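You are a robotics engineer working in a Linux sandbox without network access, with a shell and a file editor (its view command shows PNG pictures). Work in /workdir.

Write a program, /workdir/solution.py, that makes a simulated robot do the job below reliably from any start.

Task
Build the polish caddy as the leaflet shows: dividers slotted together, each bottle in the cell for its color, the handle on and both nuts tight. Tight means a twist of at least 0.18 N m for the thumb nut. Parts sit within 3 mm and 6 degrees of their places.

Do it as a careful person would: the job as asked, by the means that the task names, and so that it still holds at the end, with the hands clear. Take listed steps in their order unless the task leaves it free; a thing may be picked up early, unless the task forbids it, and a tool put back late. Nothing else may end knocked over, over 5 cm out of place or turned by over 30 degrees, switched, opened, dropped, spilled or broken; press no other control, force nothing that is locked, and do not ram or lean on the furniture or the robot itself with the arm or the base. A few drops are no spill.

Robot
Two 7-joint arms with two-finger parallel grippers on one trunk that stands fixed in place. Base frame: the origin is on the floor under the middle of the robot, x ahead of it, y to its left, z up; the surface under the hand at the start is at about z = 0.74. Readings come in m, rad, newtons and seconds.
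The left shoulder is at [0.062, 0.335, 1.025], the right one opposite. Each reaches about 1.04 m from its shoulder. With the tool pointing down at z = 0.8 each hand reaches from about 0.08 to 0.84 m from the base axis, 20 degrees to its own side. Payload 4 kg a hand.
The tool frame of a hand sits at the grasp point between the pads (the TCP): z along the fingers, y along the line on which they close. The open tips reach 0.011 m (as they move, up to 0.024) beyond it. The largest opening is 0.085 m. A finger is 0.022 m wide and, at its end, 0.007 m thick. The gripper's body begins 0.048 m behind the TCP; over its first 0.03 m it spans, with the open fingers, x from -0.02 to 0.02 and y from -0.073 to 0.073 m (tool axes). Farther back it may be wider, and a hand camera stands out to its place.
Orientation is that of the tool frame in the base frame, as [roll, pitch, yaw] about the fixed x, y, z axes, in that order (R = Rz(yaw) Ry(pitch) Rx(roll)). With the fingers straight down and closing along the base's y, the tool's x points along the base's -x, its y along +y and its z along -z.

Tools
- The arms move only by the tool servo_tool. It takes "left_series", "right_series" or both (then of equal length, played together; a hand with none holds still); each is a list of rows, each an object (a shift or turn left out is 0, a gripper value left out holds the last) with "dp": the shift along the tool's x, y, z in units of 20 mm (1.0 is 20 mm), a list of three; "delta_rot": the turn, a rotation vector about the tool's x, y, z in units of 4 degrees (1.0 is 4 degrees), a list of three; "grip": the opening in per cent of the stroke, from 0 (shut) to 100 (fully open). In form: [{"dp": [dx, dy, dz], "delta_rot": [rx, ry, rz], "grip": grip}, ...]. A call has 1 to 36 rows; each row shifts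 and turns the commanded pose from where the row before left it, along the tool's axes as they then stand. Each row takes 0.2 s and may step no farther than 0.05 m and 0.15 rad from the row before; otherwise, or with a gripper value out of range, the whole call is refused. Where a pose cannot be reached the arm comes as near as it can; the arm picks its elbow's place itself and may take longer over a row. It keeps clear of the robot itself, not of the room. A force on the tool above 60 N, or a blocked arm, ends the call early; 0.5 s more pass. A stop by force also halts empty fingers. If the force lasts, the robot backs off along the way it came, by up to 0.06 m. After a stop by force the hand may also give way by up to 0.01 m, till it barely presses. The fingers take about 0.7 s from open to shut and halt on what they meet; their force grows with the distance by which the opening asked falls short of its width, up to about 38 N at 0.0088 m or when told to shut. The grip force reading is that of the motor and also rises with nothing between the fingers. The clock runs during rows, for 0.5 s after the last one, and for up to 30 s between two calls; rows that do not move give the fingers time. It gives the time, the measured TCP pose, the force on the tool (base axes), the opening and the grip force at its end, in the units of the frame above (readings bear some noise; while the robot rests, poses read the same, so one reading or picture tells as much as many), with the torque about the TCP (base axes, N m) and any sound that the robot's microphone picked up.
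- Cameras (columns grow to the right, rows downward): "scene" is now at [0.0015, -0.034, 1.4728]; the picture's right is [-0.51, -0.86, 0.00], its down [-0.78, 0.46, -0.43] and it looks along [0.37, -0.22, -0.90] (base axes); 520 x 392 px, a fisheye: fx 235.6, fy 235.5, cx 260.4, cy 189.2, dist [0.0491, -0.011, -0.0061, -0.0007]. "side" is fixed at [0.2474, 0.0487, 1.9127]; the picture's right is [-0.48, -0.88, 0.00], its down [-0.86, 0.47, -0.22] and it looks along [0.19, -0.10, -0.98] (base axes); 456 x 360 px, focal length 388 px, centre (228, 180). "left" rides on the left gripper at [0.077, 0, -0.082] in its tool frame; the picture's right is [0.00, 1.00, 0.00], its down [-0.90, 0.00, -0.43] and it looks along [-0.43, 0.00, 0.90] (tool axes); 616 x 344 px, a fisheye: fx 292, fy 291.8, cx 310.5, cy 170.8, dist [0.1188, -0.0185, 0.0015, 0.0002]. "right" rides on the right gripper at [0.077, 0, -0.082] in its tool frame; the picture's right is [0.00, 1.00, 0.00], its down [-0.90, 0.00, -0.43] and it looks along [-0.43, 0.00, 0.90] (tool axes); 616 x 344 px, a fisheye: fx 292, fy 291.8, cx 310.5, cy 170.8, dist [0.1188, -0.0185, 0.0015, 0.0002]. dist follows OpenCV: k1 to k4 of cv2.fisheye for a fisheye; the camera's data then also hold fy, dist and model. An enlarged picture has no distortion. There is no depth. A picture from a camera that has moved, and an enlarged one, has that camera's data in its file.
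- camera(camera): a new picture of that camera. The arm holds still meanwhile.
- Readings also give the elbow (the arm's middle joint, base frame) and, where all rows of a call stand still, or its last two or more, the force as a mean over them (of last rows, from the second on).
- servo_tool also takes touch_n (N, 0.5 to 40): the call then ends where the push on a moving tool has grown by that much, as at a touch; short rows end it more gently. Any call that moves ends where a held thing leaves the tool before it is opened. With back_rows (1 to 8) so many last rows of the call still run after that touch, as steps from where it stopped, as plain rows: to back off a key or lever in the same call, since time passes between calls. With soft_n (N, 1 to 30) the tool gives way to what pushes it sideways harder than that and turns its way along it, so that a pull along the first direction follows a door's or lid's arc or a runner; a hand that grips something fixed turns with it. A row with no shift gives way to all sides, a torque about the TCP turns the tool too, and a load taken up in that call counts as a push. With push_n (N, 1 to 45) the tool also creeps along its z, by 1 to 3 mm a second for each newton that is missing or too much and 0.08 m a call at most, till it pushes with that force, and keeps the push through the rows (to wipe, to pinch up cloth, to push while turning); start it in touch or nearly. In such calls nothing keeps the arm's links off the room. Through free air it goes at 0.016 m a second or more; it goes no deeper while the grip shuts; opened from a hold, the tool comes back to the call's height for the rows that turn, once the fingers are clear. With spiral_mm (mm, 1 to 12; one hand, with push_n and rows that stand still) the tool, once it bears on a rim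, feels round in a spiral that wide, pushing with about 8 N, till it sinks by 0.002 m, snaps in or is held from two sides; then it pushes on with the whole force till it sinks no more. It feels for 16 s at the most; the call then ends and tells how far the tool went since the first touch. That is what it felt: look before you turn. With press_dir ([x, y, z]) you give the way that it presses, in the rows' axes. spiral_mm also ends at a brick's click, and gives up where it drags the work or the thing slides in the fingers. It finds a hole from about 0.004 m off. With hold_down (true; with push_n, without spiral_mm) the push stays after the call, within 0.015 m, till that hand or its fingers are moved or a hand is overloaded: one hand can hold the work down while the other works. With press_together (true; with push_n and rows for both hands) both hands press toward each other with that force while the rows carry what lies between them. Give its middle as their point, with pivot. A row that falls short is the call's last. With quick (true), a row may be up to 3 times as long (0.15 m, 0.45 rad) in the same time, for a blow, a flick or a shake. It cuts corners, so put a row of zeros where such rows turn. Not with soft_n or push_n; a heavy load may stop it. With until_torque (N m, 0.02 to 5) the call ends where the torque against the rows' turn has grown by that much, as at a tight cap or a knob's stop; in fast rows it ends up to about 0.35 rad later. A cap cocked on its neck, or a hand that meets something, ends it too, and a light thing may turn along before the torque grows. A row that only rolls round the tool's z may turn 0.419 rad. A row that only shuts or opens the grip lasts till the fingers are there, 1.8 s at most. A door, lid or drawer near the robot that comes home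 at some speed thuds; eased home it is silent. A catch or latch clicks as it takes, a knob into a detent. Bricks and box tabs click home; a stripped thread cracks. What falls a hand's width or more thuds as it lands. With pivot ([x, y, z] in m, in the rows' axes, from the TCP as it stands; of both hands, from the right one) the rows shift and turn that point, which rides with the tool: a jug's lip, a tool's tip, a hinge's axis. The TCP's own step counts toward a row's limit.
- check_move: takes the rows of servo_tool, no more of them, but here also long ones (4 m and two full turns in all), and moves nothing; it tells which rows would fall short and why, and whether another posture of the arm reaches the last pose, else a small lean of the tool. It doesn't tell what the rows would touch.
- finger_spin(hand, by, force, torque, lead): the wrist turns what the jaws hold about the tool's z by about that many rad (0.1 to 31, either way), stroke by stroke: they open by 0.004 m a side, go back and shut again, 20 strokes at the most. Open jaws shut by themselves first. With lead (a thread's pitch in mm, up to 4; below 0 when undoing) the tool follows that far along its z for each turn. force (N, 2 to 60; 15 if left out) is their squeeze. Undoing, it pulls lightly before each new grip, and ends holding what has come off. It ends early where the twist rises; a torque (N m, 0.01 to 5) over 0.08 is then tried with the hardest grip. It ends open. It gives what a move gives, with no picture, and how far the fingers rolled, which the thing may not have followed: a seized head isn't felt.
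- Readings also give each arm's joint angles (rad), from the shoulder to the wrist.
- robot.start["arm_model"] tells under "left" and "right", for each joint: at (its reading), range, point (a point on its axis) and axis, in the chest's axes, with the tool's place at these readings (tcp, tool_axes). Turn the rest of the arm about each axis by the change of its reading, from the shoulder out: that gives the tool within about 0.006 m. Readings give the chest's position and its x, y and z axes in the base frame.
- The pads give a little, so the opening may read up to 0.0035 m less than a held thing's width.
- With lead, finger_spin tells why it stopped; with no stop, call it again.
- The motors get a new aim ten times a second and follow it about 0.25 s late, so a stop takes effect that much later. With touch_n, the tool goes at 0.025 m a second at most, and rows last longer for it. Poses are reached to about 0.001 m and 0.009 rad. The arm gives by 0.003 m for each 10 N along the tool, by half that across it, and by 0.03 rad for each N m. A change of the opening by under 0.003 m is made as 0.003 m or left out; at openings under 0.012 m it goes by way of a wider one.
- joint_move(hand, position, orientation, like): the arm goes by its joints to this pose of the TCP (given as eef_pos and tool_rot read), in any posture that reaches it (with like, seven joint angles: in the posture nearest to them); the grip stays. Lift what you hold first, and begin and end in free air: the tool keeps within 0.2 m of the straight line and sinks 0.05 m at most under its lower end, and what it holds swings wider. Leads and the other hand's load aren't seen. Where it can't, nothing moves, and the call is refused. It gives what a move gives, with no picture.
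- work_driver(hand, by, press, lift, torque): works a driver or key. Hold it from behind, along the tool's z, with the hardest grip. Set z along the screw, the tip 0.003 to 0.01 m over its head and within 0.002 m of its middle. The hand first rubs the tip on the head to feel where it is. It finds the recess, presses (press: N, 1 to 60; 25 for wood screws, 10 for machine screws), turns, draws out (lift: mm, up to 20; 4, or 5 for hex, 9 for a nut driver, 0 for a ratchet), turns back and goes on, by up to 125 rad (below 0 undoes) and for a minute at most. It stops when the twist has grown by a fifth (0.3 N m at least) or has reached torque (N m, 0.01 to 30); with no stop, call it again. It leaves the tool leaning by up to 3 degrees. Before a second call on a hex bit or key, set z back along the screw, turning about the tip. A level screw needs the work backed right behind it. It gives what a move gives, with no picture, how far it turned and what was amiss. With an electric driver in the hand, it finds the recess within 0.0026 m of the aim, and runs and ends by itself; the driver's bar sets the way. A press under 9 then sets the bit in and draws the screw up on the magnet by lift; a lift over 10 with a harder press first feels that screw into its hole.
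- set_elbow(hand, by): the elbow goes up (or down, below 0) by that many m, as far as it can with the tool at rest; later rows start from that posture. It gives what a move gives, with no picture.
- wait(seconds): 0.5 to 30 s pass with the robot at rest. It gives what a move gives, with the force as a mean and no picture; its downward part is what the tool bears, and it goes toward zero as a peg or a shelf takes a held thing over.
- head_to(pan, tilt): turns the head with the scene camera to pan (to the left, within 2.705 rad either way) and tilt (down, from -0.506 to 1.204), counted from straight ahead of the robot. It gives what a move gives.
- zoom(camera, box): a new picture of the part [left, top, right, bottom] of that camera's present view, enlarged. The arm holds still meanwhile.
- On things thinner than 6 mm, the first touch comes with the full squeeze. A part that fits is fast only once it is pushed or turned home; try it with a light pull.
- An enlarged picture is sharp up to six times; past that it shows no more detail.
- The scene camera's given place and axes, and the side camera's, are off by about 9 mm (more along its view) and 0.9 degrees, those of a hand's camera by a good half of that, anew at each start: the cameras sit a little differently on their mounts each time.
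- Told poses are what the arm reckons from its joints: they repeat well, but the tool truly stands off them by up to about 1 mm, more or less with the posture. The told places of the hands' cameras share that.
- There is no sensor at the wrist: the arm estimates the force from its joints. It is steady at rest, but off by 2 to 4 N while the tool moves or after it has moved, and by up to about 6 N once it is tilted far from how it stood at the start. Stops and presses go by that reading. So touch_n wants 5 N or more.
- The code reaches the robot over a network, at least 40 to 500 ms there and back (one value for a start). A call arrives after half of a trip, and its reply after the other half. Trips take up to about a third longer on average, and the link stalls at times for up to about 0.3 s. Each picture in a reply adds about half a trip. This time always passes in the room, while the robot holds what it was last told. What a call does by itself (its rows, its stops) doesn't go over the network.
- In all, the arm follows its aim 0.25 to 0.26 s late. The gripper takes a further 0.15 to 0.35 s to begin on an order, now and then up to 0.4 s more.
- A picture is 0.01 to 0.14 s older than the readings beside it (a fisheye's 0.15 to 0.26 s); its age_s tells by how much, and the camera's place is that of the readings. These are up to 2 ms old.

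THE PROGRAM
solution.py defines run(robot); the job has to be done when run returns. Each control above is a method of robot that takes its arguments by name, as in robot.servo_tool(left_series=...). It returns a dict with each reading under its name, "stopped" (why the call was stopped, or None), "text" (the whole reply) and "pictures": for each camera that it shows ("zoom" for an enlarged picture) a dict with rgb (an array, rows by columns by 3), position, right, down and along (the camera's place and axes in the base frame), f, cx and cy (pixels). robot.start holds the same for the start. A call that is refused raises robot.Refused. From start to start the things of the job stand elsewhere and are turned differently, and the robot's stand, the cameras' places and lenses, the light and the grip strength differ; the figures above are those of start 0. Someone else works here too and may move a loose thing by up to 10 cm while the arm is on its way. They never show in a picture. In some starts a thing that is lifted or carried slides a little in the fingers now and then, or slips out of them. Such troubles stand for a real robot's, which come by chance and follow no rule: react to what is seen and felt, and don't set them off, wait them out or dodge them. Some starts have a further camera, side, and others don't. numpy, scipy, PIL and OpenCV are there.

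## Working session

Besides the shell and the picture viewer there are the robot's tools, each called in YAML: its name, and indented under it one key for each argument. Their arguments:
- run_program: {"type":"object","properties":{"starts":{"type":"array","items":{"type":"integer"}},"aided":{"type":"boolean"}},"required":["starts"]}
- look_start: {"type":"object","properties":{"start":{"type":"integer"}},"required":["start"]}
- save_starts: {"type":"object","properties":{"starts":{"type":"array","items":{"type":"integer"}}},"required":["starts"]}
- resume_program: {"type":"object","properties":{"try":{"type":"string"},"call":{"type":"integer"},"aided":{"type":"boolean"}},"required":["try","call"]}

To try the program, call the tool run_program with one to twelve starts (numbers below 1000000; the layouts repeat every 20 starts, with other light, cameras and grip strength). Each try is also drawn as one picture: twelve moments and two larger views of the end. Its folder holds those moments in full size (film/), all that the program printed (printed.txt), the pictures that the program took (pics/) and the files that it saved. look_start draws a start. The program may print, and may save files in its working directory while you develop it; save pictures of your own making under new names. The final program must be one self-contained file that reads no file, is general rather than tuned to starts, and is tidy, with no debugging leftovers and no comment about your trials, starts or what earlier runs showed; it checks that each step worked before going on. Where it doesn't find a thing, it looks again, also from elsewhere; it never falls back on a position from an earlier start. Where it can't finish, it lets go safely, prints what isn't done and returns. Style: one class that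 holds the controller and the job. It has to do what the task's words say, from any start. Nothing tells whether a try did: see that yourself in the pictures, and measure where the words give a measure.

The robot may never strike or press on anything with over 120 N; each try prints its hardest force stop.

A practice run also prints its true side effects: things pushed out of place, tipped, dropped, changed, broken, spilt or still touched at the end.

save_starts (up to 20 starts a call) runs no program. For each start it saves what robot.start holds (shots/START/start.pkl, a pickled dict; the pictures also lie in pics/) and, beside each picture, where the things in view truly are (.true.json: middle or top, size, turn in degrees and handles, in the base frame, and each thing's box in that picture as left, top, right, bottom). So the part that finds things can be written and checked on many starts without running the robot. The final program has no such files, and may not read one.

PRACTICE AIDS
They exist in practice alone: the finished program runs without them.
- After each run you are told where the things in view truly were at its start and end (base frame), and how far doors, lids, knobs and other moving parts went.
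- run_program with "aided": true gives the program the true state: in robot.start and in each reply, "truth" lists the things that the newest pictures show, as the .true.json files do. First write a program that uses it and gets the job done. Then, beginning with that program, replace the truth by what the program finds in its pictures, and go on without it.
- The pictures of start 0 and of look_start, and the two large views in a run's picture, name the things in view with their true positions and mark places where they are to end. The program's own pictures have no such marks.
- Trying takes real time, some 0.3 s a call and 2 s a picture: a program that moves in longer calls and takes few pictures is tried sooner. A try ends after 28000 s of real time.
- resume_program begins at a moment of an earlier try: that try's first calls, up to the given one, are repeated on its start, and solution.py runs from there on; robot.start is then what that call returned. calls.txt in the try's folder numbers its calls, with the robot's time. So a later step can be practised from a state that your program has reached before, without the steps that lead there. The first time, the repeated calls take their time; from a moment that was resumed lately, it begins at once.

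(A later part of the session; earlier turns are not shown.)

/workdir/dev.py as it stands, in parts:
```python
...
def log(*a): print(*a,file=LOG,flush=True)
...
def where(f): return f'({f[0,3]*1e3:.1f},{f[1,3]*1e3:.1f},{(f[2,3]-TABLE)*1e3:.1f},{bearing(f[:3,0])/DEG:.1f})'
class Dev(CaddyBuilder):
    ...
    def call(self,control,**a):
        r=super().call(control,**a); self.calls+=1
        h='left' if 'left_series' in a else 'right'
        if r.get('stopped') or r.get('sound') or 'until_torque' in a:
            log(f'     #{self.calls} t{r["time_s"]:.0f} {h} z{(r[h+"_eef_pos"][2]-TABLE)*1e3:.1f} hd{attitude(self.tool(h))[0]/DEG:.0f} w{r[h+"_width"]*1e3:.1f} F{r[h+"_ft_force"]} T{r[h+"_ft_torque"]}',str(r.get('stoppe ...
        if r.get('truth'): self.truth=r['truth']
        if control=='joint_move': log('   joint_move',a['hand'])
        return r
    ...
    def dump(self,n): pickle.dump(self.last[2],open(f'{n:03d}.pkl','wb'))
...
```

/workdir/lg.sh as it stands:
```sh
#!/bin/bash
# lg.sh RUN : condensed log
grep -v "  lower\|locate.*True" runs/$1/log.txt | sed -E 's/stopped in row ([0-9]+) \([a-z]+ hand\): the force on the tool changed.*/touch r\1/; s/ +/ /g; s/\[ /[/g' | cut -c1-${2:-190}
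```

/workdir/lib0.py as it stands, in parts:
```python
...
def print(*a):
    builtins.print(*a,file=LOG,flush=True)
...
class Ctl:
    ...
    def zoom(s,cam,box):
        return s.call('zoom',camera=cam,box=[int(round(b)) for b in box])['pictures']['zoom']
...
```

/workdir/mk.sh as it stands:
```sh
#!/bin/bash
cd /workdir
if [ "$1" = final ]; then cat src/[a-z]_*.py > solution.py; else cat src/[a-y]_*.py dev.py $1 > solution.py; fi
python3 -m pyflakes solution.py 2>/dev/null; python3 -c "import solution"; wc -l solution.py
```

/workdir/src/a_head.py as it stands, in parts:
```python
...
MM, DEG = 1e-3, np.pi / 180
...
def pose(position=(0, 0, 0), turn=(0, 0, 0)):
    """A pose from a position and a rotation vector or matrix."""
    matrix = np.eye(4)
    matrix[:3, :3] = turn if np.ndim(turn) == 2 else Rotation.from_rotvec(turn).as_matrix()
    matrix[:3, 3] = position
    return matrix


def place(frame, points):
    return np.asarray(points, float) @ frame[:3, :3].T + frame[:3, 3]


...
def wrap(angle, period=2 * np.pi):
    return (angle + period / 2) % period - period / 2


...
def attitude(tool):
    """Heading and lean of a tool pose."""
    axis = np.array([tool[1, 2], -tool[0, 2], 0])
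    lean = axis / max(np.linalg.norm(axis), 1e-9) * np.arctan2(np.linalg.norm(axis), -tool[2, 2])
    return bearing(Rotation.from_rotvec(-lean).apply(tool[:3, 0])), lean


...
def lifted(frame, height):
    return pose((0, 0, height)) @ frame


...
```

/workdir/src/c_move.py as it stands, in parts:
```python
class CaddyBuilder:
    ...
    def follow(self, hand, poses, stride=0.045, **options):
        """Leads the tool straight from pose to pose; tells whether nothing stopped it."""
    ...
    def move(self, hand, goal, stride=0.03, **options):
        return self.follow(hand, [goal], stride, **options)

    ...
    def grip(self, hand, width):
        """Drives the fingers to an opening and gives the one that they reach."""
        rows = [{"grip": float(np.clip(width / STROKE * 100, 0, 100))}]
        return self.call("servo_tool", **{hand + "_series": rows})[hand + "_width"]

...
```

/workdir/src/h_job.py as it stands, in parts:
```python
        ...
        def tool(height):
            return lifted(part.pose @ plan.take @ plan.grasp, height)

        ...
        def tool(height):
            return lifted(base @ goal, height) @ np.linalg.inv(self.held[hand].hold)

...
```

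run_program:
  starts: [1,4]
  aided: true

```text
start 1: the program ran to its end; ended at 777 s after 435 calls; force stops 0; side effects: none; picture: runs/019_start1/film.png
truly, at the start (base frame, m): caddy base middle [0.522, -0.004, 0.759], turned -87.0 degrees; long divider middle [0.568, 0.318, 0.767], turned -89.0 degrees; short divider middle [0.517, 0.376, 0.767], turned -89.0 degrees; short divider middle [0.519, 0.26, 0.767], turned -89.0 degrees; short divider middle [0.467, 0.375, 0.767], turned -89.0 degrees; short divider middle [0.469, 0.259, 0.767], turned -89.0 degrees; gel polish bottle middle [0.405, -0.244, 0.778], turned 73.0 degrees; gel polish bottle middle [0.367, -0.05, 0.778], turned -153.0 degrees; gel polish bottle middle [0.424, -0.177, 0.778], turned 131.0 degrees; gel polish bottle middle [0.695, -0.414, 0.778], turned 21.0 degrees; gel polish bottle middle [0.692, -0.143, 0.778], turned 77.0 degrees; gel polish bottle middle [0.55, -0.241, 0.778], turned -26.0 degrees; gel polish bottle middle [0.587, -0.391, 0.778], turned -70.0 degrees; gel polish bottle middle [0.627, -0.29, 0.778], turned 26.0 degrees; gel polish bottle middle [0.452, -0.346, 0.778], turned 67.0 degrees; gel polish bottle middle [0.368, 0.011, 0.778], turned -23.0 degrees
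truly, at the end (base frame, m): caddy base middle [0.521, -0.004, 0.759], turned -87.0 degrees; long divider middle [0.568, 0.318, 0.767], turned -89.0 degrees; short divider middle [0.517, 0.376, 0.767], turned -89.0 degrees; short divider middle [0.519, 0.26, 0.767], turned -89.0 degrees; short divider middle [0.467, 0.375, 0.767], turned -89.0 degrees; short divider middle [0.469, 0.259, 0.767], turned -89.0 degrees; gel polish bottle middle [0.405, -0.244, 0.778], turned 73.0 degrees; gel polish bottle middle [0.367, -0.05, 0.778], turned -153.0 degrees; gel polish bottle middle [0.424, -0.177, 0.778], turned 131.0 degrees; gel polish bottle middle [0.695, -0.414, 0.778], turned 21.0 degrees; gel polish bottle middle [0.692, -0.143, 0.778], turned 77.0 degrees; gel polish bottle middle [0.55, -0.241, 0.778], turned -26.0 degrees; gel polish bottle middle [0.587, -0.391, 0.778], turned -70.0 degrees; gel polish bottle middle [0.627, -0.29, 0.778], turned 26.0 degrees; gel polish bottle middle [0.452, -0.346, 0.778], turned 67.0 degrees; gel polish bottle middle [0.368, 0.011, 0.778], turned -23.0 degrees

start 4: the program ran to its end; ended at 805 s after 418 calls; force stops 0; side effects: none; picture: runs/019_start4/film.png
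truly, at the start (base frame, m): caddy base middle [0.584, -0.019, 0.759], turned 94.0 degrees; long divider middle [0.604, 0.298, 0.767], turned -81.0 degrees; short divider middle [0.546, 0.348, 0.767], turned -81.0 degrees; short divider middle [0.563, 0.233, 0.767], turned -81.0 degrees; short divider middle [0.496, 0.34, 0.767], turned -81.0 degrees; short divider middle [0.514, 0.226, 0.767], turned -81.0 degrees; gel polish bottle middle [0.577, -0.535, 0.778], turned -70.0 degrees; gel polish bottle middle [0.695, -0.226, 0.778], turned 66.0 degrees; gel polish bottle middle [0.485, -0.412, 0.778], turned 79.0 degrees; gel polish bottle middle [0.462, -0.028, 0.778], turned -126.0 degrees; gel polish bottle middle [0.417, -0.366, 0.778], turned -117.0 degrees; gel polish bottle middle [0.636, -0.396, 0.778], turned -39.0 degrees; gel polish bottle middle [0.456, -0.088, 0.778], turned 69.0 degrees; gel polish bottle middle [0.492, -0.328, 0.778], turned -33.0 degrees; gel polish bottle middle [0.488, -0.259, 0.778], turned 172.0 degrees; gel polish bottle middle [0.389, -0.011, 0.778], turned 110.0 degrees
truly, at the end (base frame, m): caddy base middle [0.584, -0.017, 0.759], turned 95.0 degrees; long divider middle [0.604, 0.298, 0.767], turned -81.0 degrees; short divider middle [0.546, 0.348, 0.767], turned -81.0 degrees; short divider middle [0.563, 0.233, 0.767], turned -81.0 degrees; short divider middle [0.496, 0.34, 0.767], turned -81.0 degrees; short divider middle [0.514, 0.226, 0.767], turned -81.0 degrees; gel polish bottle middle [0.577, -0.535, 0.778], turned -70.0 degrees; gel polish bottle middle [0.695, -0.226, 0.778], turned 66.0 degrees; gel polish bottle middle [0.485, -0.412, 0.778], turned 79.0 degrees; gel polish bottle middle [0.462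, -0.028, 0.778], turned -126.0 degrees; gel polish bottle middle [0.417, -0.366, 0.778], turned -117.0 degrees; gel polish bottle middle [0.636, -0.396, 0.778], turned -39.0 degrees; gel polish bottle middle [0.456, -0.088, 0.778], turned 69.0 degrees; gel polish bottle middle [0.492, -0.328, 0.778], turned -33.0 degrees; gel polish bottle middle [0.488, -0.259, 0.778], turned 172.0 degrees; gel polish bottle middle [0.389, -0.011, 0.778], turned 110.0 degrees
```

```bash
cd /workdir; ./lg.sh 019_start1 200 | sed -n '/PLAN.*nut 1/,$p' | sed -E 's/gauge ok base [^b]*body/g/; s/ None ?/ /g; s/; the commanded.*//' | cut -c1-150
```

```text
PLAN #93 t151 nut 1 at (392.0,103.3,-0.0,-5.9) right lean 15 effort 5.8 
 [8] #98 confirm nut 1 True 0.72/147 moved [0.67 -0.28 0.02]
 [9] #101 confirm nut 1 True 0.70/143 moved [0.24 -0.43 0.08]
 #104 pick True 0.0267
 [10] #111 g 0.65/78 [-0.47 0.02 -0.99 -0. -0.03 0. ] rel [0.65 -0.38 54.71 0.08 0.05 0.17]
 [11] #118 g 0.48/64 [-0.29 -0.03 0.22 0.01 -0. -0. ] rel [-0.31 -0.42 22.05 0.23 0.06 0.24]
 #122 t195 right z52.2 hd-58 w26.7 F[0.7, -0.6, 1.6] T[0.04, 0.1, 0.25] touch r3
 #123 t196 right z52.1 hd-58 w26.7 F[0.9, -0.5, 1.8] T[0.03, 0.1, 0.27] touch r2
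 #123 insert True height 6.1
 landed (532.2,-157.6,52.1,-57.6) [0.9, -0.5, 1.8]
 [12] #127 g 0.38/44 [0.07 -0.06 -1.26 0. -0.01 0. ] rel [0.08 -0.86 6.96 -0.26 0. -0.21]
 #129 t205 right z52.1 hd-117 w26.7 F[-2.5, -2.0, 3.7] T[0.01, -0.06, 0.19] 
 [13] #134 g 0.59/63 [0.21 -0.47 0.91 0.37 0.25 0.04] rel [0.12 0.31 6.49 0.39 0.31 0.11]
 height seen 6.49 counted 6.25
 #137 t217 right z52.2 hd-117 w26.7 F[-0.3, -3.2, -0.2] T[0.21, 0.06, 0.19] 
 #141 t225 right z52.8 hd-118 w26.7 F[-2.3, 0.1, 3.4] T[0.14, -0.01, 0.21] 
 #145 t236 right z52.6 hd-117 w26.7 F[-0.9, 0.3, -0.3] T[0.03, -0.24, 0.18] 
 #149 t245 right z52.2 hd-118 w26.7 F[0.3, 2.4, 0.0] T[0.05, -0.01, 0.2] 
 [14] #154 g 0.66/61 [0.15 0.12 0.74 -0.02 0.42 -0.04] rel [0.16 0.01 5.66 -0.01 0.47 -0.11]
 height seen 5.66 counted 5.25
 #157 t256 right z52.3 hd-117 w26.7 F[-0.1, -3.7, 0.0] T[0.15, 0.01, 0.3] 
 #161 t264 right z51.1 hd-117 w26.7 F[2.1, 3.7, -0.9] T[0.03, 0.09, 0.17] 
 #165 t274 right z52.4 hd-118 w26.7 F[1.0, 0.0, 2.9] T[0.17, -0.19, 0.18] 
 #169 t283 right z52.1 hd-117 w26.7 F[-1.1, -0.7, 3.1] T[0.2, -0.13, 0.22] 
 [15] #174 g 0.64/59 [0.27 -0.01 1.08 -0.01 0.25 -0.02] rel [0.18 -0.13 4.68 0.01 0.29 -0. ]
 height seen 4.68 counted 4.25
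 #177 t293 right z50.7 hd-117 w26.4 F[0.4, -0.3, -0.7] T[0.08, 0.14, 0.22] 
 #181 t303 right z51.0 hd-117 w26.4 F[-2.5, -2.5, 1.4] T[0.17, 0.02, 0.14] 
 #185 t311 right z50.4 hd-118 w26.4 F[-0.3, 1.5, -0.4] T[0.2, -0.28, 0.18] 
 #189 t320 right z49.9 hd-117 w26.4 F[-3.8, 0.0, 0.4] T[0.03, -0.15, 0.32] 
 [16] #194 g 0.72/57 [0.28 0.07 0.97 -0. 0.03 -0. ] rel [0.34 0.02 3.68 0.02 0.09 -0.03]
 height seen 3.68 counted 3.25
 #197 t330 right z50.1 hd-117 w26.4 F[-0.5, -2.7, -0.2] T[0.05, 0.08, 0.2] 
 #201 t345 right z49.4 hd-117 w26.4 F[-0.1, -4.4, 0.4] T[0.25, 0.09, 0.32] 
 #205 t360 right z49.9 hd-117 w26.1 F[-3.1, -0.2, 4.2] T[-0.05, -0.04, 0.11] 
 #209 t374 right z49.9 hd-117 w26.1 F[-1.5, -0.5, 3.1] T[0.07, -0.15, 0.14] 
 [17] #214 g 0.67/53 [0.08 0.46 0.98 0.28 0.23 0.06] rel [0.11 0.22 2.49 0.3 0.29 0.06]
 height seen 2.49 counted 2.25
 #217 t391 right z49.7 hd-107 w26.1 F[1.7, -0.1, -0.2] T[0.17, 0.11, 0.22] stopped in row 33 (right hand): the torque grew by the amount asked
 screw True
 still hd-107.3 [1.7, -0.4, -0.3] [0.14, 0.1, 0.21] 
 still hd-107.3 [1.9, -0.5, -0.3] [0.14, 0.11, 0.22] 
 [18] #226 g 0.79/77 [0.05 -0.1 -1.19 0.21 0.19 -0.08] rel [0.03 -0.03 1.98 0.56 0.5 -0.03]
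 sits True
PLAN #235 t408 nut 2 at (411.5,303.7,-0.0,-0.3) left lean 15 effort 4.8 
 [20] #240 confirm nut 2 True 0.45/147 moved [-0.22 -0.24 -0.17]
 [21] #243 confirm nut 2 True 0.52/143 moved [0.37 -0.01 -0.21]
 #246 pick True 0.0264
 [22] #253 g 0.65/80 [0.25 0.07 -1.26 -0.01 -0.04 0. ] rel [1.64 -0.17 54.06 0.03 0.44 0.1 ]
 [23] #260 g 0.60/65 [-0.61 0.09 0.04 -0. 0.01 0. ] rel [0.06 -0.18 21.58 -0.41 -0.15 0.15]
 #264 t445 left z52.5 hd73 w26.4 F[0.6, 0.7, 0.1] T[-0.1, -0.22, -0.06] touch r3
 #265 t446 left z52.5 hd73 w26.4 F[0.4, 0.2, -0.7] T[0.01, -0.24, -0.18] touch r1
 #265 insert True height 6.9
 landed (517.1,150.0,52.5,72.6) [0.4, 0.2, -0.7]
 [24] #269 g 0.56/46 [-0.78 -0.15 -0.69 0.01 -0. -0. ] rel [0.04 0.45 6.93 -0.03 -0.19 -0.12]
 #271 t453 left z52.4 hd37 w26.4 F[-2.2, 2.4, -0.2] T[-0.01, -0.12, -0.06] 
 [25] #276 g 0.73/82 [0.18 1.41 0.55 0.37 -0.13 0.04] rel [0.06 0.19 6.02 0.36 -0.04 -0.12]
 height seen 6.02 counted 6.24
 #279 t466 left z53.7 hd38 w26.1 F[-0.6, 2.0, 2.3] T[-0.06, -0.45, -0.14] 
 #283 t475 left z52.9 hd38 w26.4 F[0.2, -2.0, 0.1] T[0.05, -0.61, 0.0] 
 #287 t484 left z52.2 hd38 w26.7 F[-0.5, 0.9, -1.2] T[-0.06, -0.31, -0.09] 
 #291 t493 left z52.3 hd38 w26.7 F[-0.7, 0.3, -1.2] T[-0.05, -0.53, -0.1] 
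 [26] #296 g 0.75/77 [-0.23 0.41 0.47 0.06 -0.12 -0.05] rel [0.01 0.26 5.09 0.04 -0.05 -0.04]
 height seen 5.09 counted 5.18
 #299 t504 left z52.1 hd38 w26.7 F[0.5, 1.6, -0.4] T[-0.02, -0.56, -0.12] 
 #303 t514 left z51.1 hd38 w26.4 F[-0.3, 0.9, -0.1] T[-0.23, -0.52, -0.12] 
 #307 t523 left z52.0 hd38 w26.1 F[-3.5, -3.3, 3.5] T[-0.02, -0.54, -0.16] 
 #311 t532 left z50.5 hd38 w26.4 F[-3.6, -2.4, 0.1] T[-0.08, -0.33, -0.16] 
 [27] #316 g 0.73/77 [-0.12 1.01 0.46 -0.05 -0.16 -0.05] rel [-0.06 0.3 4.12 -0.07 -0.1 -0.19]
 height seen 4.12 counted 4.12
 #319 t543 left z51.2 hd38 w26.7 F[1.1, 2.3, 0.6] T[-0.12, -0.48, -0.03] 
 #323 t552 left z50.5 hd38 w26.7 F[-1.2, 2.4, -0.9] T[0.11, -0.48, -0.07] 
 #327 t561 left z49.8 hd38 w26.7 F[-5.1, 2.1, 0.1] T[-0.43, -0.52, 0.01] 
 #331 t570 left z49.7 hd38 w26.7 F[-4.0, 1.1, 0.4] T[0.03, -0.28, -0.08] 
 [28] #336 g 0.74/70 [-0.54 0.82 0.29 -0.07 -0.27 -0.03] rel [0. 0.32 3. -0.09 -0.23 -0.15]
 height seen 3.00 counted 3.07
 #339 t581 left z49.8 hd38 w26.1 F[1.7, 3.7, -0.7] T[-0.06, -0.26, -0.05] 
 #343 t596 left z49.8 hd41 w26.1 F[0.9, 3.5, -0.8] T[-0.27, -0.41, -0.16] 
 #344 t597 left z49.8 hd38 w26.1 F[0.0, 3.7, -0.8] T[-0.14, -0.39, -0.08] 
 #348 t610 left z48.9 hd41 w26.4 F[-1.4, -0.2, -0.6] T[-0.07, -0.46, -0.07] 
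 #349 t611 left z48.9 hd38 w26.4 F[-2.5, -0.6, -0.7] T[-0.18, -0.4, -0.14] 
 #353 t626 left z48.9 hd40 w26.7 F[-0.6, -0.6, 0.4] T[-0.09, -0.54, -0.1] 
 #354 t627 left z48.9 hd38 w26.7 F[-1.4, 1.7, -0.4] T[-0.03, -0.32, -0.04] 
 [29] #359 g 0.72/78 [-0.02 1.19 0.41 -0.05 -0.16 -0.02] rel [0.01 0.34 1.97 -0.08 -0.1 -0.14]
 height seen 1.97 counted 2.01
 #362 t645 left z49.3 hd41 w26.7 F[1.2, 0.3, 1.1] T[0.17, -0.42, -0.13] 
 #363 t646 left z49.3 hd38 w26.7 F[1.1, 0.0, 0.6] T[0.2, -0.48, -0.1] 
 #367 t660 left z49.0 hd41 w26.7 F[0.3, 2.6, -0.9] T[0.01, -0.44, -0.05] 
 #368 t661 left z48.9 hd38 w26.7 F[-0.7, 2.4, -0.6] T[-0.12, -0.52, -0.01] 
 #372 t676 left z48.0 hd41 w26.4 F[0.6, 2.7, -1.7] T[-0.12, -0.46, -0.09] 
 #373 t676 left z48.0 hd38 w26.4 F[-1.0, 1.9, -1.4] T[-0.16, -0.24, -0.17] 
 #377 t690 left z47.3 hd41 w26.1 F[-4.8, -2.7, -0.2] T[-0.15, -0.6, -0.08] 
 #378 t691 left z47.3 hd39 w26.1 F[-5.1, -1.8, 0.0] T[-0.44, -0.48, -0.02] 
 [30] #383 g 0.70/76 [-0.82 1.15 0.67 -0.24 -0.18 -0.07] rel [-0.01 0.3 0.86 -0.29 -0.11 -0.25]
 height seen 0.86 counted 0.96
 #386 t706 left z48.0 hd41 w26.4 F[1.3, 2.9, -0.6] T[-0.28, -0.32, 0.01] 
 #387 t707 left z47.9 hd38 w26.4 F[1.5, 4.0, -0.9] T[-0.27, -0.63, -0.26] 
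 #391 t724 left z46.9 hd46 w26.1 F[-0.3, 0.1, -0.5] T[0.11, -0.28, -0.19] stopped in row 35 (left hand): the torque grew by the amount asked
 screw True
 still hd46.6 [-2.0, 0.0, -0.6] [-0.19, -0.63, 0.0] 
 still hd45.0 [-0.9, -0.8, -0.5] [0.08, -0.24, -0.08] 
 still hd43.8 [-2.4, 0.0, 0.9] [0.04, -0.48, 0.09] 
 still hd42.2 [-1.4, -1.0, -0.5] [0.04, -0.47, -0.02] 
 still hd40.7 [-2.1, -0.1, -0.2] [-0.03, -0.31, 0.17] 
 still hd39.2 [-2.3, -0.1, -0.6] [-0.17, -0.51, 0.1] 
 still hd37.8 [-2.1, 0.1, -0.7] [-0.35, -0.52, 0.18] 
 still hd36.4 [-1.0, -0.3, -1.1] [0.02, -0.3, -0.31] 
 still hd35.0 [-1.9, 0.0, -1.3] [-0.23, -0.45, 0.12] 
 still hd33.6 [-2.1, -0.4, -0.7] [0.18, -0.2, -0.09] 
 still hd32.1 [-1.4, -0.1, -1.7] [-0.24, -0.36, -0.16] 
 still hd30.6 [-2.0, 0.1, -1.7] [-0.06, -0.38, 0.28] 
 still hd29.1 [-1.4, 0.1, -1.0] [0.14, -0.25, -0.07] 
 still hd27.7 [-1.4, 0.1, -0.9] [-0.12, -0.36, -0.29] 
 still hd25.9 [-0.7, 0.1, -0.9] [-0.36, -0.38, 0.06] 
 still hd24.7 [-0.8, 0.0, -0.8] [-0.13, -0.34, -0.04] 
 still hd22.9 [-0.7, 0.4, -0.4] [0.13, -0.32, -0.17] 
 still hd22.8 [-1.8, 1.0, -0.7] [-0.24, -0.41, -0.13] 
 [31] #432 g 0.79/98 [0.7 -0.1 -1.08 0.01 0.26 -0.04] rel [-0.13 0.16 0.38 -0.24 0.13 -0.28]
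 sits True
END 777.4 435 780.9437658786774 ['long divider', 'short divider 1', 'short divider 2', 'short divider 3', 'short divider 4', 'pink bottle', 'purple bo
```

```bash
cd /workdir; sed -n '388,394p' runs/019_start1/calls.txt | cut -c1-150; ./lg.sh 019_start4 200 | grep -i "stopped in\|screw\|sits\|still\|calib\|confirm" | cut -c1-130
cat > x_tq.py <<'EOF'
def run(robot):
    c=Dev.__new__(Dev); c.robot=robot; c.state=robot.start; c.held={}; hand='left'
    t0=c.tool(hand); S=pose(place(t0,(0,0,0.018))); h0=attitude(t0)[0]
    log('start',where(t0),c.state['left_width'])
    def at(a,dz=0): return lifted(S@pose(turn=(0,0,a*DEG))@np.linalg.inv(S)@t0,dz)
    def arc(b,step,dz):
        a=wrap(attitude(c.tool(hand))[0]-h0)/DEG
        c.follow(hand,[at(x,dz) for x in np.linspace(a,b,int(abs(b-a)/step)+2)[1:]])
        s=c.state; log(f'  to {b} hd{wrap(attitude(c.tool(hand))[0]-h0)/DEG:.1f} w{s["left_width"]*1e3:.1f} g{s["left_gripper_force"]}',s['left_ft_force'],s['left_ft_torque'],s.get('sound') or '', 'CRACK' if 'crack' in s['text'] else '')
    for k,w in enumerate([0.0245]*6+[0.021]*2+[0]*3):
        dz=-min(0.25*k,0.8)*MM
        c.grip(hand,0.034); arc(0,7.7,dz); c.grip(hand,w); log('stroke',k,w)
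        for b in (-22,-45,-67,-90): arc(b,4,dz)
        r=c.call('zoom',camera=hand,box=[250,110,370,230])
    log(c.state['text'])
    c.grip(hand,0.034); c.move(hand,lifted(c.tool(hand),0.05))
EOF
./mk.sh x_tq.py
```

```text
388 708.2 s servo_tool
389 711.4 s servo_tool
390 713.0 s servo_tool
391 723.5 s servo_tool
392 725.0 s wait
393 725.8 s servo_tool
394 727.4 s wait
calibrate True (583.7,-18.5,0.0,94.3) [-3.15 -0.92 -1.66 0.48 -0.06 0.32] [-5.97 -0.92 -0.75 0.26 -0.03 0.27] [-0.92 -0.21 -4.2 0.
 [2] #54 confirm handle's stand True 0.89/324 moved [-0.19 0.81 -0.15]
 [3] #57 confirm handle's stand True 0.83/435 moved [0.15 0.01 0. ]
 sits True
 [8] #98 confirm nut 1 True 0.55/148 moved [0.25 -0.46 -0.97]
 [9] #101 confirm nut 1 True 0.54/144 moved [-0.28 -0.11 0.17]
 #158 t261 left z51.9 hd73 w26.4 F[1.8, 0.3, -1.3] T[-0.14, 0.0, 0.08] stopped in row 9 (left hand): the torque grew by the amount
 #162 t272 left z52.1 hd39 w26.4 F[2.3, -1.0, -0.6] T[-0.11, 0.09, 0.1] stopped in row 13 (left hand): the torque grew by the amou
 #198 t347 left z49.4 hd45 w26.8 F[0.4, 0.6, -1.5] T[-0.01, -0.01, -0.08] stopped in row 13 (left hand): the torque grew by the am
 #221 t415 left z48.6 hd70 w26.8 F[3.7, 0.3, -2.3] T[-0.15, 0.09, 0.14] stopped in row 26 (left hand): the torque grew by the amou
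 screw True
 still hd70.3 [2.5, -0.2, -2.4] [-0.19, 0.12, 0.13] None 
 still hd70.3 [2.1, -0.3, -2.4] [-0.22, 0.1, 0.16] None 
 sits True
 [20] #245 confirm nut 2 True 0.72/147 moved [0.85 -0.64 -1.47]
 [21] #248 confirm nut 2 True 0.76/144 moved [0.21 -0.38 -1.72]
 #374 t747 right z47.7 hd-39 w26.8 F[0.2, 1.2, 0.5] T[-0.06, 0.06, 0.18] stopped in row 6 (right hand): the torque grew by the amo
 screw True
 still hd-39.3 [0.3, 1.1, 0.2] [-0.04, 0.07, 0.19] None 
 still hd-40.7 [0.4, 2.4, 0.6] [-0.34, 0.14, 0.08] None 
 still hd-41.9 [0.9, 1.0, 1.4] [-0.19, 0.04, 0.12] None 
 still hd-43.4 [0.3, 0.5, 1.0] [-0.15, 0.0, 0.04] None 
 still hd-44.9 [1.0, 1.6, 0.1] [-0.21, 0.16, 0.11] None 
 still hd-46.6 [-0.5, 0.2, 0.1] [-0.07, -0.01, -0.01] None 
 still hd-48.1 [-0.5, 1.7, -0.6] [-0.24, 0.02, 0.02] None 
 still hd-49.5 [-0.1, 1.3, -1.8] [-0.12, 0.05, 0.08] None 
 still hd-51.0 [-0.1, 2.4, 0.2] [-0.32, 0.0, 0.09] None 
 still hd-52.7 [0.1, 1.5, 0.1] [-0.19, 0.0, 0.04] None 
 still hd-54.0 [0.6, -0.2, 1.7] [0.01, 0.11, 0.01] None 
 still hd-55.4 [0.7, 1.9, 0.7] [-0.26, 0.16, 0.06] None 
 still hd-57.2 [-0.8, 2.8, 1.6] [-0.34, -0.03, 0.09] None 
 still hd-58.5 [0.5, 0.7, 0.3] [-0.05, 0.07, 0.09] None 
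 still hd-60.2 [0.5, 1.5, -1.9] [-0.12, 0.13, 0.15] None 
 still hd-61.5 [1.2, 1.2, 0.2] [-0.18, 0.26, 0.09] None 
 still hd-62.9 [0.8, 1.4, 1.3] [-0.24, 0.19, 0.13] None 
 still hd-62.9 [1.0, 1.6, 1.0] [-0.24, 0.18, 0.11] None 
 sits True
1269 solution.py
```

resume_program:
  try: "019_start1"
  call: 390
  aided: true

```text
start 1: the program ran to its end; ended at 860 s after 90 calls; force stops 0; side effects: none; picture: runs/020_start1/film.png
truly, at the start (base frame, m): caddy base middle [0.522, -0.004, 0.759], turned -87.0 degrees; long divider middle [0.568, 0.318, 0.767], turned -89.0 degrees; short divider middle [0.517, 0.376, 0.767], turned -89.0 degrees; short divider middle [0.519, 0.26, 0.767], turned -89.0 degrees; short divider middle [0.467, 0.375, 0.767], turned -89.0 degrees; short divider middle [0.469, 0.259, 0.767], turned -89.0 degrees; gel polish bottle middle [0.405, -0.244, 0.778], turned 73.0 degrees; gel polish bottle middle [0.367, -0.05, 0.778], turned -153.0 degrees; gel polish bottle middle [0.424, -0.177, 0.778], turned 131.0 degrees; gel polish bottle middle [0.695, -0.414, 0.778], turned 21.0 degrees; gel polish bottle middle [0.692, -0.143, 0.778], turned 77.0 degrees; gel polish bottle middle [0.55, -0.241, 0.778], turned -26.0 degrees; gel polish bottle middle [0.587, -0.391, 0.778], turned -70.0 degrees; gel polish bottle middle [0.627, -0.29, 0.778], turned 26.0 degrees; gel polish bottle middle [0.452, -0.346, 0.778], turned 67.0 degrees; gel polish bottle middle [0.368, 0.011, 0.778], turned -23.0 degrees
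truly, at the end (base frame, m): caddy base middle [0.521, -0.004, 0.759], turned -87.0 degrees; long divider middle [0.568, 0.318, 0.767], turned -89.0 degrees; short divider middle [0.517, 0.376, 0.767], turned -89.0 degrees; short divider middle [0.519, 0.26, 0.767], turned -89.0 degrees; short divider middle [0.467, 0.375, 0.767], turned -89.0 degrees; short divider middle [0.469, 0.259, 0.767], turned -89.0 degrees; gel polish bottle middle [0.405, -0.244, 0.778], turned 73.0 degrees; gel polish bottle middle [0.367, -0.05, 0.778], turned -153.0 degrees; gel polish bottle middle [0.424, -0.177, 0.778], turned 131.0 degrees; gel polish bottle middle [0.695, -0.414, 0.778], turned 21.0 degrees; gel polish bottle middle [0.692, -0.143, 0.778], turned 77.0 degrees; gel polish bottle middle [0.55, -0.241, 0.778], turned -26.0 degrees; gel polish bottle middle [0.587, -0.391, 0.778], turned -70.0 degrees; gel polish bottle middle [0.627, -0.29, 0.778], turned 26.0 degrees; gel polish bottle middle [0.452, -0.346, 0.778], turned 67.0 degrees; gel polish bottle middle [0.368, 0.011, 0.778], turned -23.0 degrees
```

```bash
cd /workdir; cut -c1-200 runs/020_start1/log.txt; ls runs/020_start1/pics | tail -5
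```

```text
start (508.7,149.2,47.5,133.3) 0.0267
  to 0 hd0.0 w33.6 g0.1 [-0.2, -0.4, -0.7] [0.1, -0.3, -0.15]  
stroke 0 0.0245
  to -22 hd-21.8 w26.7 g16.3 [-0.1, -0.4, -0.5] [0.15, -0.31, -0.18]  
  to -45 hd-45.2 w26.7 g18.4 [-1.1, 0.7, -0.3] [-0.02, -0.34, -0.12]  
  to -67 hd-67.0 w26.4 g17.6 [-2.1, 0.2, 0.0] [0.13, -0.61, 0.02]  
  to -90 hd-89.7 w26.1 g18.1 [-1.3, 1.2, -0.2] [0.0, -0.38, -0.03]  
  to 0 hd-0.2 w34.5 g0.1 [-0.9, -1.7, -0.2] [0.1, -0.19, -0.07]  
stroke 1 0.0245
  to -22 hd-21.6 w26.7 g19.7 [-3.8, -1.3, 4.2] [0.04, -0.14, -0.02]  
  to -45 hd-45.1 w26.7 g19.8 [-4.3, -1.5, 4.6] [-0.09, -0.3, 0.08]  
  to -67 hd-67.0 w26.4 g17.6 [-3.7, 2.0, 1.3] [-0.13, -0.27, 0.06]  
  to -90 hd-90.4 w26.4 g18.0 [-1.6, 2.8, 0.2] [-0.04, -0.35, -0.07]  
  to 0 hd0.3 w33.6 g0.0 [-1.1, -0.5, 0.0] [0.16, -0.28, -0.08]  
stroke 2 0.0245
  to -22 hd-21.9 w26.7 g19.1 [-2.5, -1.7, -0.2] [-0.16, -0.04, -0.06]  
  to -45 hd-44.9 w26.7 g19.9 [-5.1, -0.1, 0.3] [-0.36, -0.61, 0.09]  
  to -67 hd-67.0 w26.4 g18.2 [-4.6, -0.4, 0.3] [0.02, -0.44, 0.23]  
  to -90 hd-90.5 w26.4 g18.7 [-2.0, 1.0, 1.4] [0.1, -0.33, -0.1]  
  to 0 hd0.2 w33.9 g0.0 [0.6, 0.1, -0.1] [0.03, -0.19, -0.19]  
stroke 3 0.0245
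  to -22 hd-21.6 w26.7 g19.7 [-2.0, -2.1, -0.7] [0.1, -0.28, -0.08]  
  to -45 hd-44.8 w26.7 g19.0 [-4.1, 1.5, 1.4] [-0.17, -0.21, 0.14]  
  to -67 hd-67.1 w26.1 g17.1 [-1.8, -0.3, 0.4] [-0.06, -0.28, 0.2]  
  to -90 hd-90.5 w26.4 g18.6 [-1.2, 0.5, 0.8] [-0.11, -0.44, -0.06]  
  to 0 hd0.1 w33.9 g0.1 [-0.1, -0.2, -0.8] [-0.01, -0.2, -0.03]  
stroke 4 0.0245
  to -22 hd-21.9 w26.7 g19.8 [-0.9, 1.6, 0.7] [-0.21, -0.34, 0.03]  
  to -45 hd-44.9 w26.7 g19.2 [-0.1, 0.0, 2.3] [-0.19, -0.2, 0.02]  
  to -67 hd-66.9 w26.1 g17.1 [0.6, 1.9, -0.7] [-0.17, -0.28, 0.18]  
  to -90 hd-90.3 w26.7 g18.1 [-0.4, 1.3, 1.2] [-0.18, -0.25, 0.01]  
  to 0 hd0.2 w33.9 g0.1 [-1.2, 1.3, -1.1] [-0.2, -0.34, -0.14]  
stroke 5 0.0245
  to -22 hd-22.0 w26.7 g18.4 [-1.4, -2.8, -0.7] [0.07, -0.26, -0.1]  
  to -45 hd-45.0 w26.7 g18.8 [-1.3, -0.6, 0.4] [0.09, -0.34, 0.02]  
  to -67 hd-66.8 w26.1 g17.1 [-2.1, -0.6, 0.1] [0.0, -0.45, 0.06]  
  to -90 hd-90.4 w26.7 g18.3 [-1.7, -0.3, 0.8] [0.03, -0.29, -0.05]  
  to 0 hd0.1 w33.9 g0.0 [0.0, -0.9, -1.0] [0.24, -0.2, -0.07]  
stroke 6 0.021
  to -22 hd-21.6 w26.7 g22.8 [-4.0, 0.6, -1.1] [-0.25, -0.37, 0.04]  
  to -45 hd-44.9 w26.7 g22.0 [-3.3, -0.7, 0.4] [0.0, -0.31, -0.02]  
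  to -67 hd-66.8 w26.1 g20.5 [-3.1, 2.4, -0.6] [-0.05, -0.44, 0.13]  
  to -90 hd-90.5 w26.7 g22.0 [-3.6, 0.9, 2.9] [-0.01, -0.25, -0.15]  
  to 0 hd0.2 w33.9 g0.0 [-0.2, 0.3, -0.9] [-0.08, -0.15, -0.04]  
stroke 7 0.021
  to -22 hd-21.6 w26.7 g22.4 [-0.5, -0.4, -1.2] [-0.11, -0.21, 0.05]  
  to -45 hd-45.0 w26.7 g22.3 [-0.1, 1.1, 1.9] [0.03, -0.28, 0.07]  
  to -67 hd-67.0 w26.1 g20.3 [-0.4, -1.4, 0.8] [-0.15, -0.26, 0.08]  
  to -90 hd-90.1 w26.7 g22.1 [1.5, 1.2, -0.9] [-0.12, -0.4, -0.13]  
  to 0 hd-0.2 w33.9 g0.0 [0.2, 0.1, -2.0] [-0.02, -0.21, -0.13]  
stroke 8 0
  to -22 hd-21.2 w26.7 g37.0 [-0.7, -0.3, 2.5] [-0.37, 0.11, 0.15]  
  to -45 hd-45.1 w26.1 g36.3 [-0.9, 0.2, 0.9] [-0.07, -0.4, 0.12]  
  to -67 hd-67.6 w26.7 g36.6 [-0.9, 0.2, 0.9] [-0.13, -0.28, -0.03]  
  to -90 hd-89.7 w26.7 g36.3 [-0.3, 0.0, -0.3] [-0.12, -0.27, 0.04]  
  to 0 hd-0.2 w33.9 g0.0 [-0.2, -1.1, -1.4] [0.18, -0.32, -0.07]  
stroke 9 0
  to -22 hd-21.4 w26.7 g36.0 [-0.2, -1.7, -0.7] [-0.02, 0.03, 0.23]  
  to -45 hd-45.0 w26.1 g36.5 [-0.3, -0.2, 0.2] [-0.01, -0.27, 0.17]  
  to -67 hd-67.2 w26.7 g36.7 [-0.8, -0.2, -0.9] [-0.01, -0.23, -0.16]  
  to -90 hd-89.8 w26.7 g36.6 [-1.8, -0.6, 0.0] [0.22, -0.51, 0.35]  
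  to 0 hd0.4 w33.9 g0.1 [0.1, -0.7, -0.8] [0.05, -0.12, -0.06]  
stroke 10 0
  to -22 hd-21.3 w26.4 g36.8 [-0.4, -0.5, -0.7] [-0.15, -0.26, 0.45]  
  to -45 hd-45.6 w26.1 g36.6 [-0.6, 1.1, -2.3] [-0.34, -0.41, 0.0]  
  to -67 hd-66.9 w26.7 g36.4 [1.7, 1.3, -1.7] [-0.31, -0.25, 0.1]  
  to -90 hd-89.7 w26.7 g36.8 [0.3, -0.7, -0.3] [-0.09, -0.49, 0.29]  
time_s: 857.1
left_eef_pos: [0.5153, 0.1491, 0.7867]
left_tool_rot: [-3.138, 0.267, 0.761]
left_ft_force: [0.3, -0.7, -0.3]
left_ft_torque: [-0.09, -0.49, 0.29]
left_width: 0.0267
left_gripper_force: 36.8
left_joint angles: [0.182, 0.833, -0.093, 1.534, -0.194, 0.932, -0.881]
left_elbow: [0.3669, 0.279, 1.3081]
right_eef_pos: [0.4032, -0.5175, 1.1137]
right_tool_rot: [-3.139, 0.51, -1.775]
right_ft_force: [-0.4, -0.4, -0.2]
right_ft_torque: [-0.01, -0.13, 0.18]
right_width: 0.0853
right_gripper_force: 0.1
right_joint angles: [-0.764, 0.351, 0.089, 1.333, -0.44, 1.765, -0.941]
right_elbow: [0.161, -0.4349, 1.42]
left joints allow a turn about the tool's z of: [4.887, -2.793]
chest position: [0.0002, 0.0001, 1.0249]
chest axes: [[1.0, 0.0, -0.0001], [0.0, 1.0, 0.0], [0.0001, 0.0, 1.0]]
head pan, tilt: [-0.15, 1.0]
512_zoom.png
520_zoom.json
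520_zoom.png
528_zoom.json
528_zoom.png
```

```bash
cd /workdir; ls runs/020_start1/pics/*zoom.png | tail -11 | tr '\n' ' '; python3 - <<'EOF'
import cv2,glob,numpy as np
f=sorted(glob.glob('runs/020_start1/pics/*zoom.png'))[-11:]
ims=[cv2.imread(x) for x in f]; print(ims[0].shape)
h,w=ims[0].shape[:2]
ims=[cv2.resize(i[int(h*.15):int(h*.85),int(w*.15):int(w*.85)],(390,390),interpolation=cv2.INTER_AREA) for i in ims]
ims.append(ims[0]*0)
cv2.imwrite('v/t.jpg',np.vstack([np.hstack(ims[i:i+4]) for i in (0,4,8)]))
EOF
```

```text
runs/020_start1/pics/445_zoom.png runs/020_start1/pics/454_zoom.png runs/020_start1/pics/462_zoom.png runs/020_start1/pics/470_zoom.png runs/020_start1/pics/479_zoom.png runs/020_start1/pics/487_zoom.png runs/020_start1/pics/495_zoom.png runs/020_start1/pics/504_zoom.png runs/020_start1/pics/512_zoom.png runs/020_start1/pics/520_zoom.png runs/020_start1/pics/528_zoom.png (616, 616, 3)
```

View /workdir/v/t.jpg

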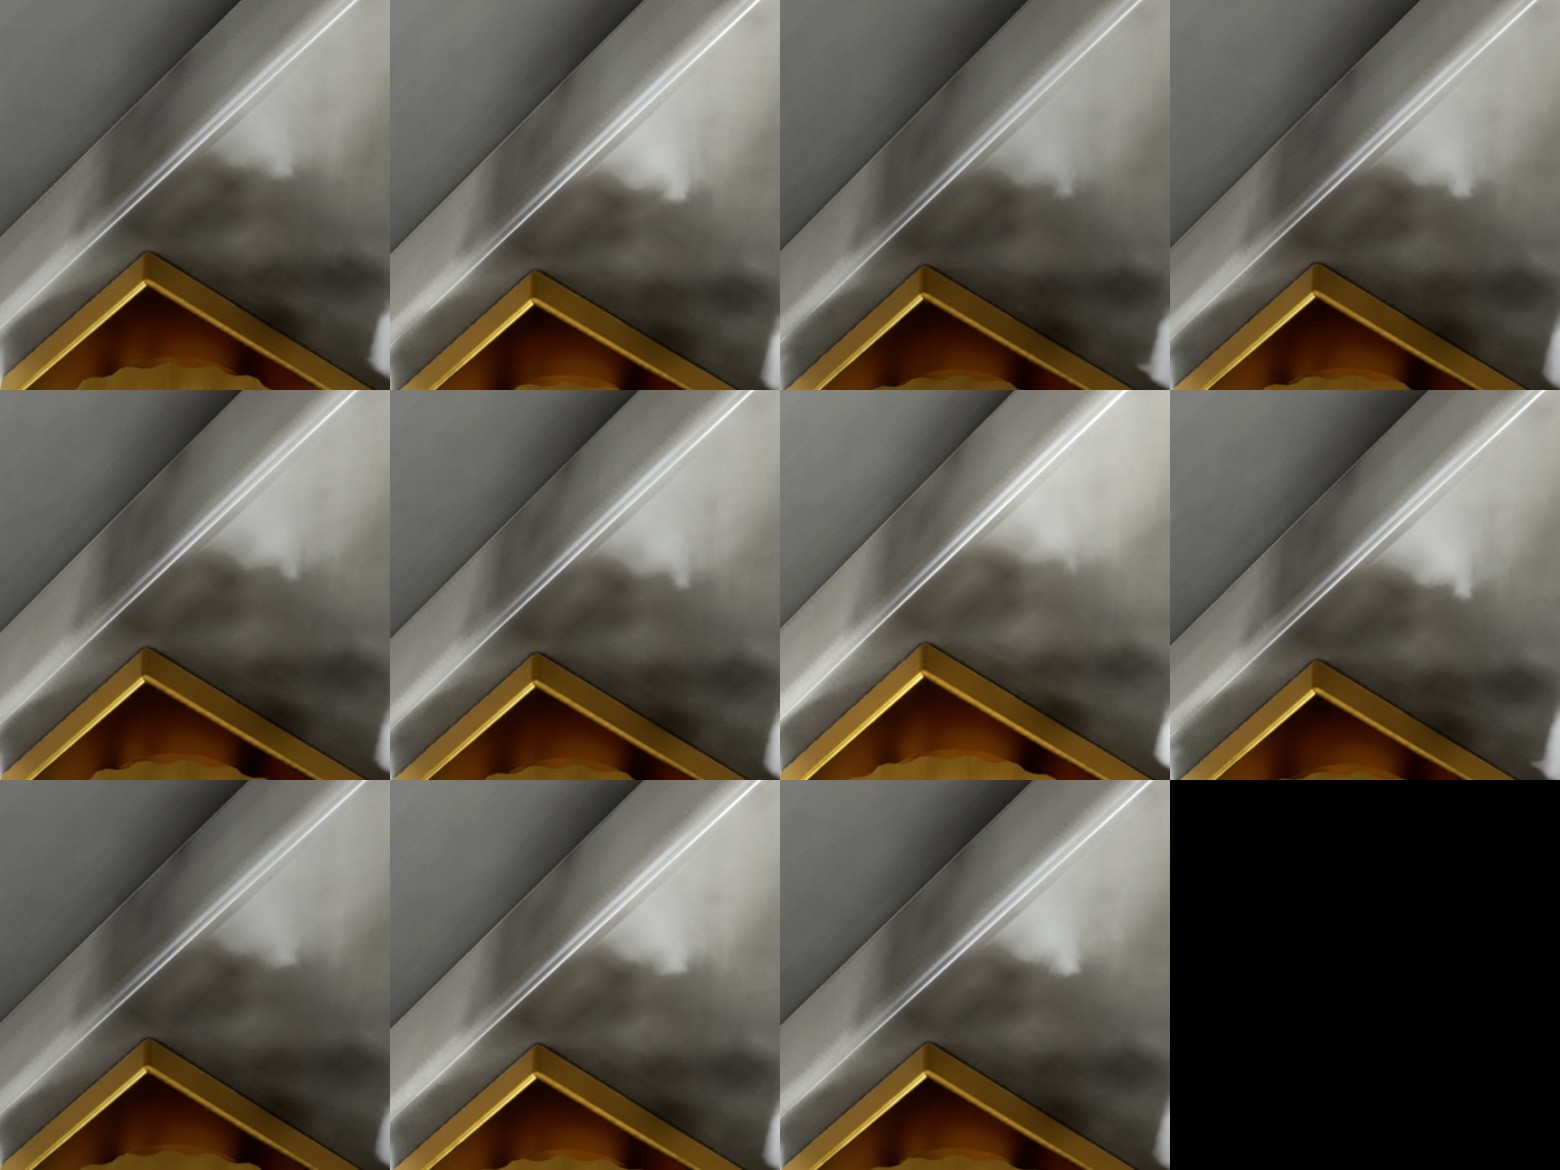

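```bash
cd /workdir; cat > x_tq.py <<'EOF'
def run(robot):
    c=Dev.__new__(Dev); c.robot=robot; c.state=robot.start; c.held={}; hand='left'
    t0=c.tool(hand); S=pose(place(t0,(0,0,0.018))); h0=attitude(t0)[0]; D=[]
    def at(a,dz=0): return lifted(S@pose(turn=(0,0,a*DEG))@np.linalg.inv(S)@t0,dz)
    def arc(b,step,dz):
        a=wrap(attitude(c.tool(hand))[0]-h0)/DEG
        c.follow(hand,[at(x,dz) for x in np.linspace(a,b,int(abs(b-a)/step)+2)[1:]])
    def snap(k):
        s=c.state; p=c.call('zoom',camera=hand,box=[265,190,355,280])['pictures']['zoom']
        D.append(dict(k=k,a=wrap(attitude(c.tool(hand))[0]-h0)/DEG,w=s['left_width'],F=s['left_ft_force'],T=s['left_ft_torque'],p=p,tool=c.tool(hand),sound=s.get('sound')))
    for k in range(3):
        dz=-min(0.25*k,0.8)*MM
        c.grip(hand,0.034); arc(0,7.7,dz); snap(k); c.grip(hand,0); snap(k)
        for b in np.arange(-3,-91,-3): arc(b,4,dz); snap(k)
        c.grip(hand,0.034); snap(k)
    c.move(hand,lifted(c.tool(hand),0.05)); pickle.dump((D,S),open('D.pkl','wb'))
EOF
./mk.sh x_tq.py
```

```text
1269 solution.py
```

resume_program:
  try: "019_start1"
  call: 390

```text
start 1: the program ran to its end; ended at 823 s after 202 calls; force stops 0; side effects: none; picture: runs/021_start1/film.png
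truly, at the start (base frame, m): caddy base middle [0.522, -0.004, 0.759], turned -87.0 degrees; long divider middle [0.568, 0.318, 0.767], turned -89.0 degrees; short divider middle [0.517, 0.376, 0.767], turned -89.0 degrees; short divider middle [0.519, 0.26, 0.767], turned -89.0 degrees; short divider middle [0.467, 0.375, 0.767], turned -89.0 degrees; short divider middle [0.469, 0.259, 0.767], turned -89.0 degrees; gel polish bottle middle [0.405, -0.244, 0.778], turned 73.0 degrees; gel polish bottle middle [0.367, -0.05, 0.778], turned -153.0 degrees; gel polish bottle middle [0.424, -0.177, 0.778], turned 131.0 degrees; gel polish bottle middle [0.695, -0.414, 0.778], turned 21.0 degrees; gel polish bottle middle [0.692, -0.143, 0.778], turned 77.0 degrees; gel polish bottle middle [0.55, -0.241, 0.778], turned -26.0 degrees; gel polish bottle middle [0.587, -0.391, 0.778], turned -70.0 degrees; gel polish bottle middle [0.627, -0.29, 0.778], turned 26.0 degrees; gel polish bottle middle [0.452, -0.346, 0.778], turned 67.0 degrees; gel polish bottle middle [0.368, 0.011, 0.778], turned -23.0 degrees
truly, at the end (base frame, m): caddy base middle [0.521, -0.005, 0.759], turned -87.0 degrees; long divider middle [0.568, 0.318, 0.767], turned -89.0 degrees; short divider middle [0.517, 0.376, 0.767], turned -89.0 degrees; short divider middle [0.519, 0.26, 0.767], turned -89.0 degrees; short divider middle [0.467, 0.375, 0.767], turned -89.0 degrees; short divider middle [0.469, 0.259, 0.767], turned -89.0 degrees; gel polish bottle middle [0.405, -0.244, 0.778], turned 73.0 degrees; gel polish bottle middle [0.367, -0.05, 0.778], turned -153.0 degrees; gel polish bottle middle [0.424, -0.177, 0.778], turned 131.0 degrees; gel polish bottle middle [0.695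, -0.414, 0.778], turned 21.0 degrees; gel polish bottle middle [0.692, -0.143, 0.778], turned 77.0 degrees; gel polish bottle middle [0.55, -0.241, 0.778], turned -26.0 degrees; gel polish bottle middle [0.587, -0.391, 0.778], turned -70.0 degrees; gel polish bottle middle [0.627, -0.29, 0.778], turned 26.0 degrees; gel polish bottle middle [0.452, -0.346, 0.778], turned 67.0 degrees; gel polish bottle middle [0.368, 0.011, 0.778], turned -23.0 degrees
```

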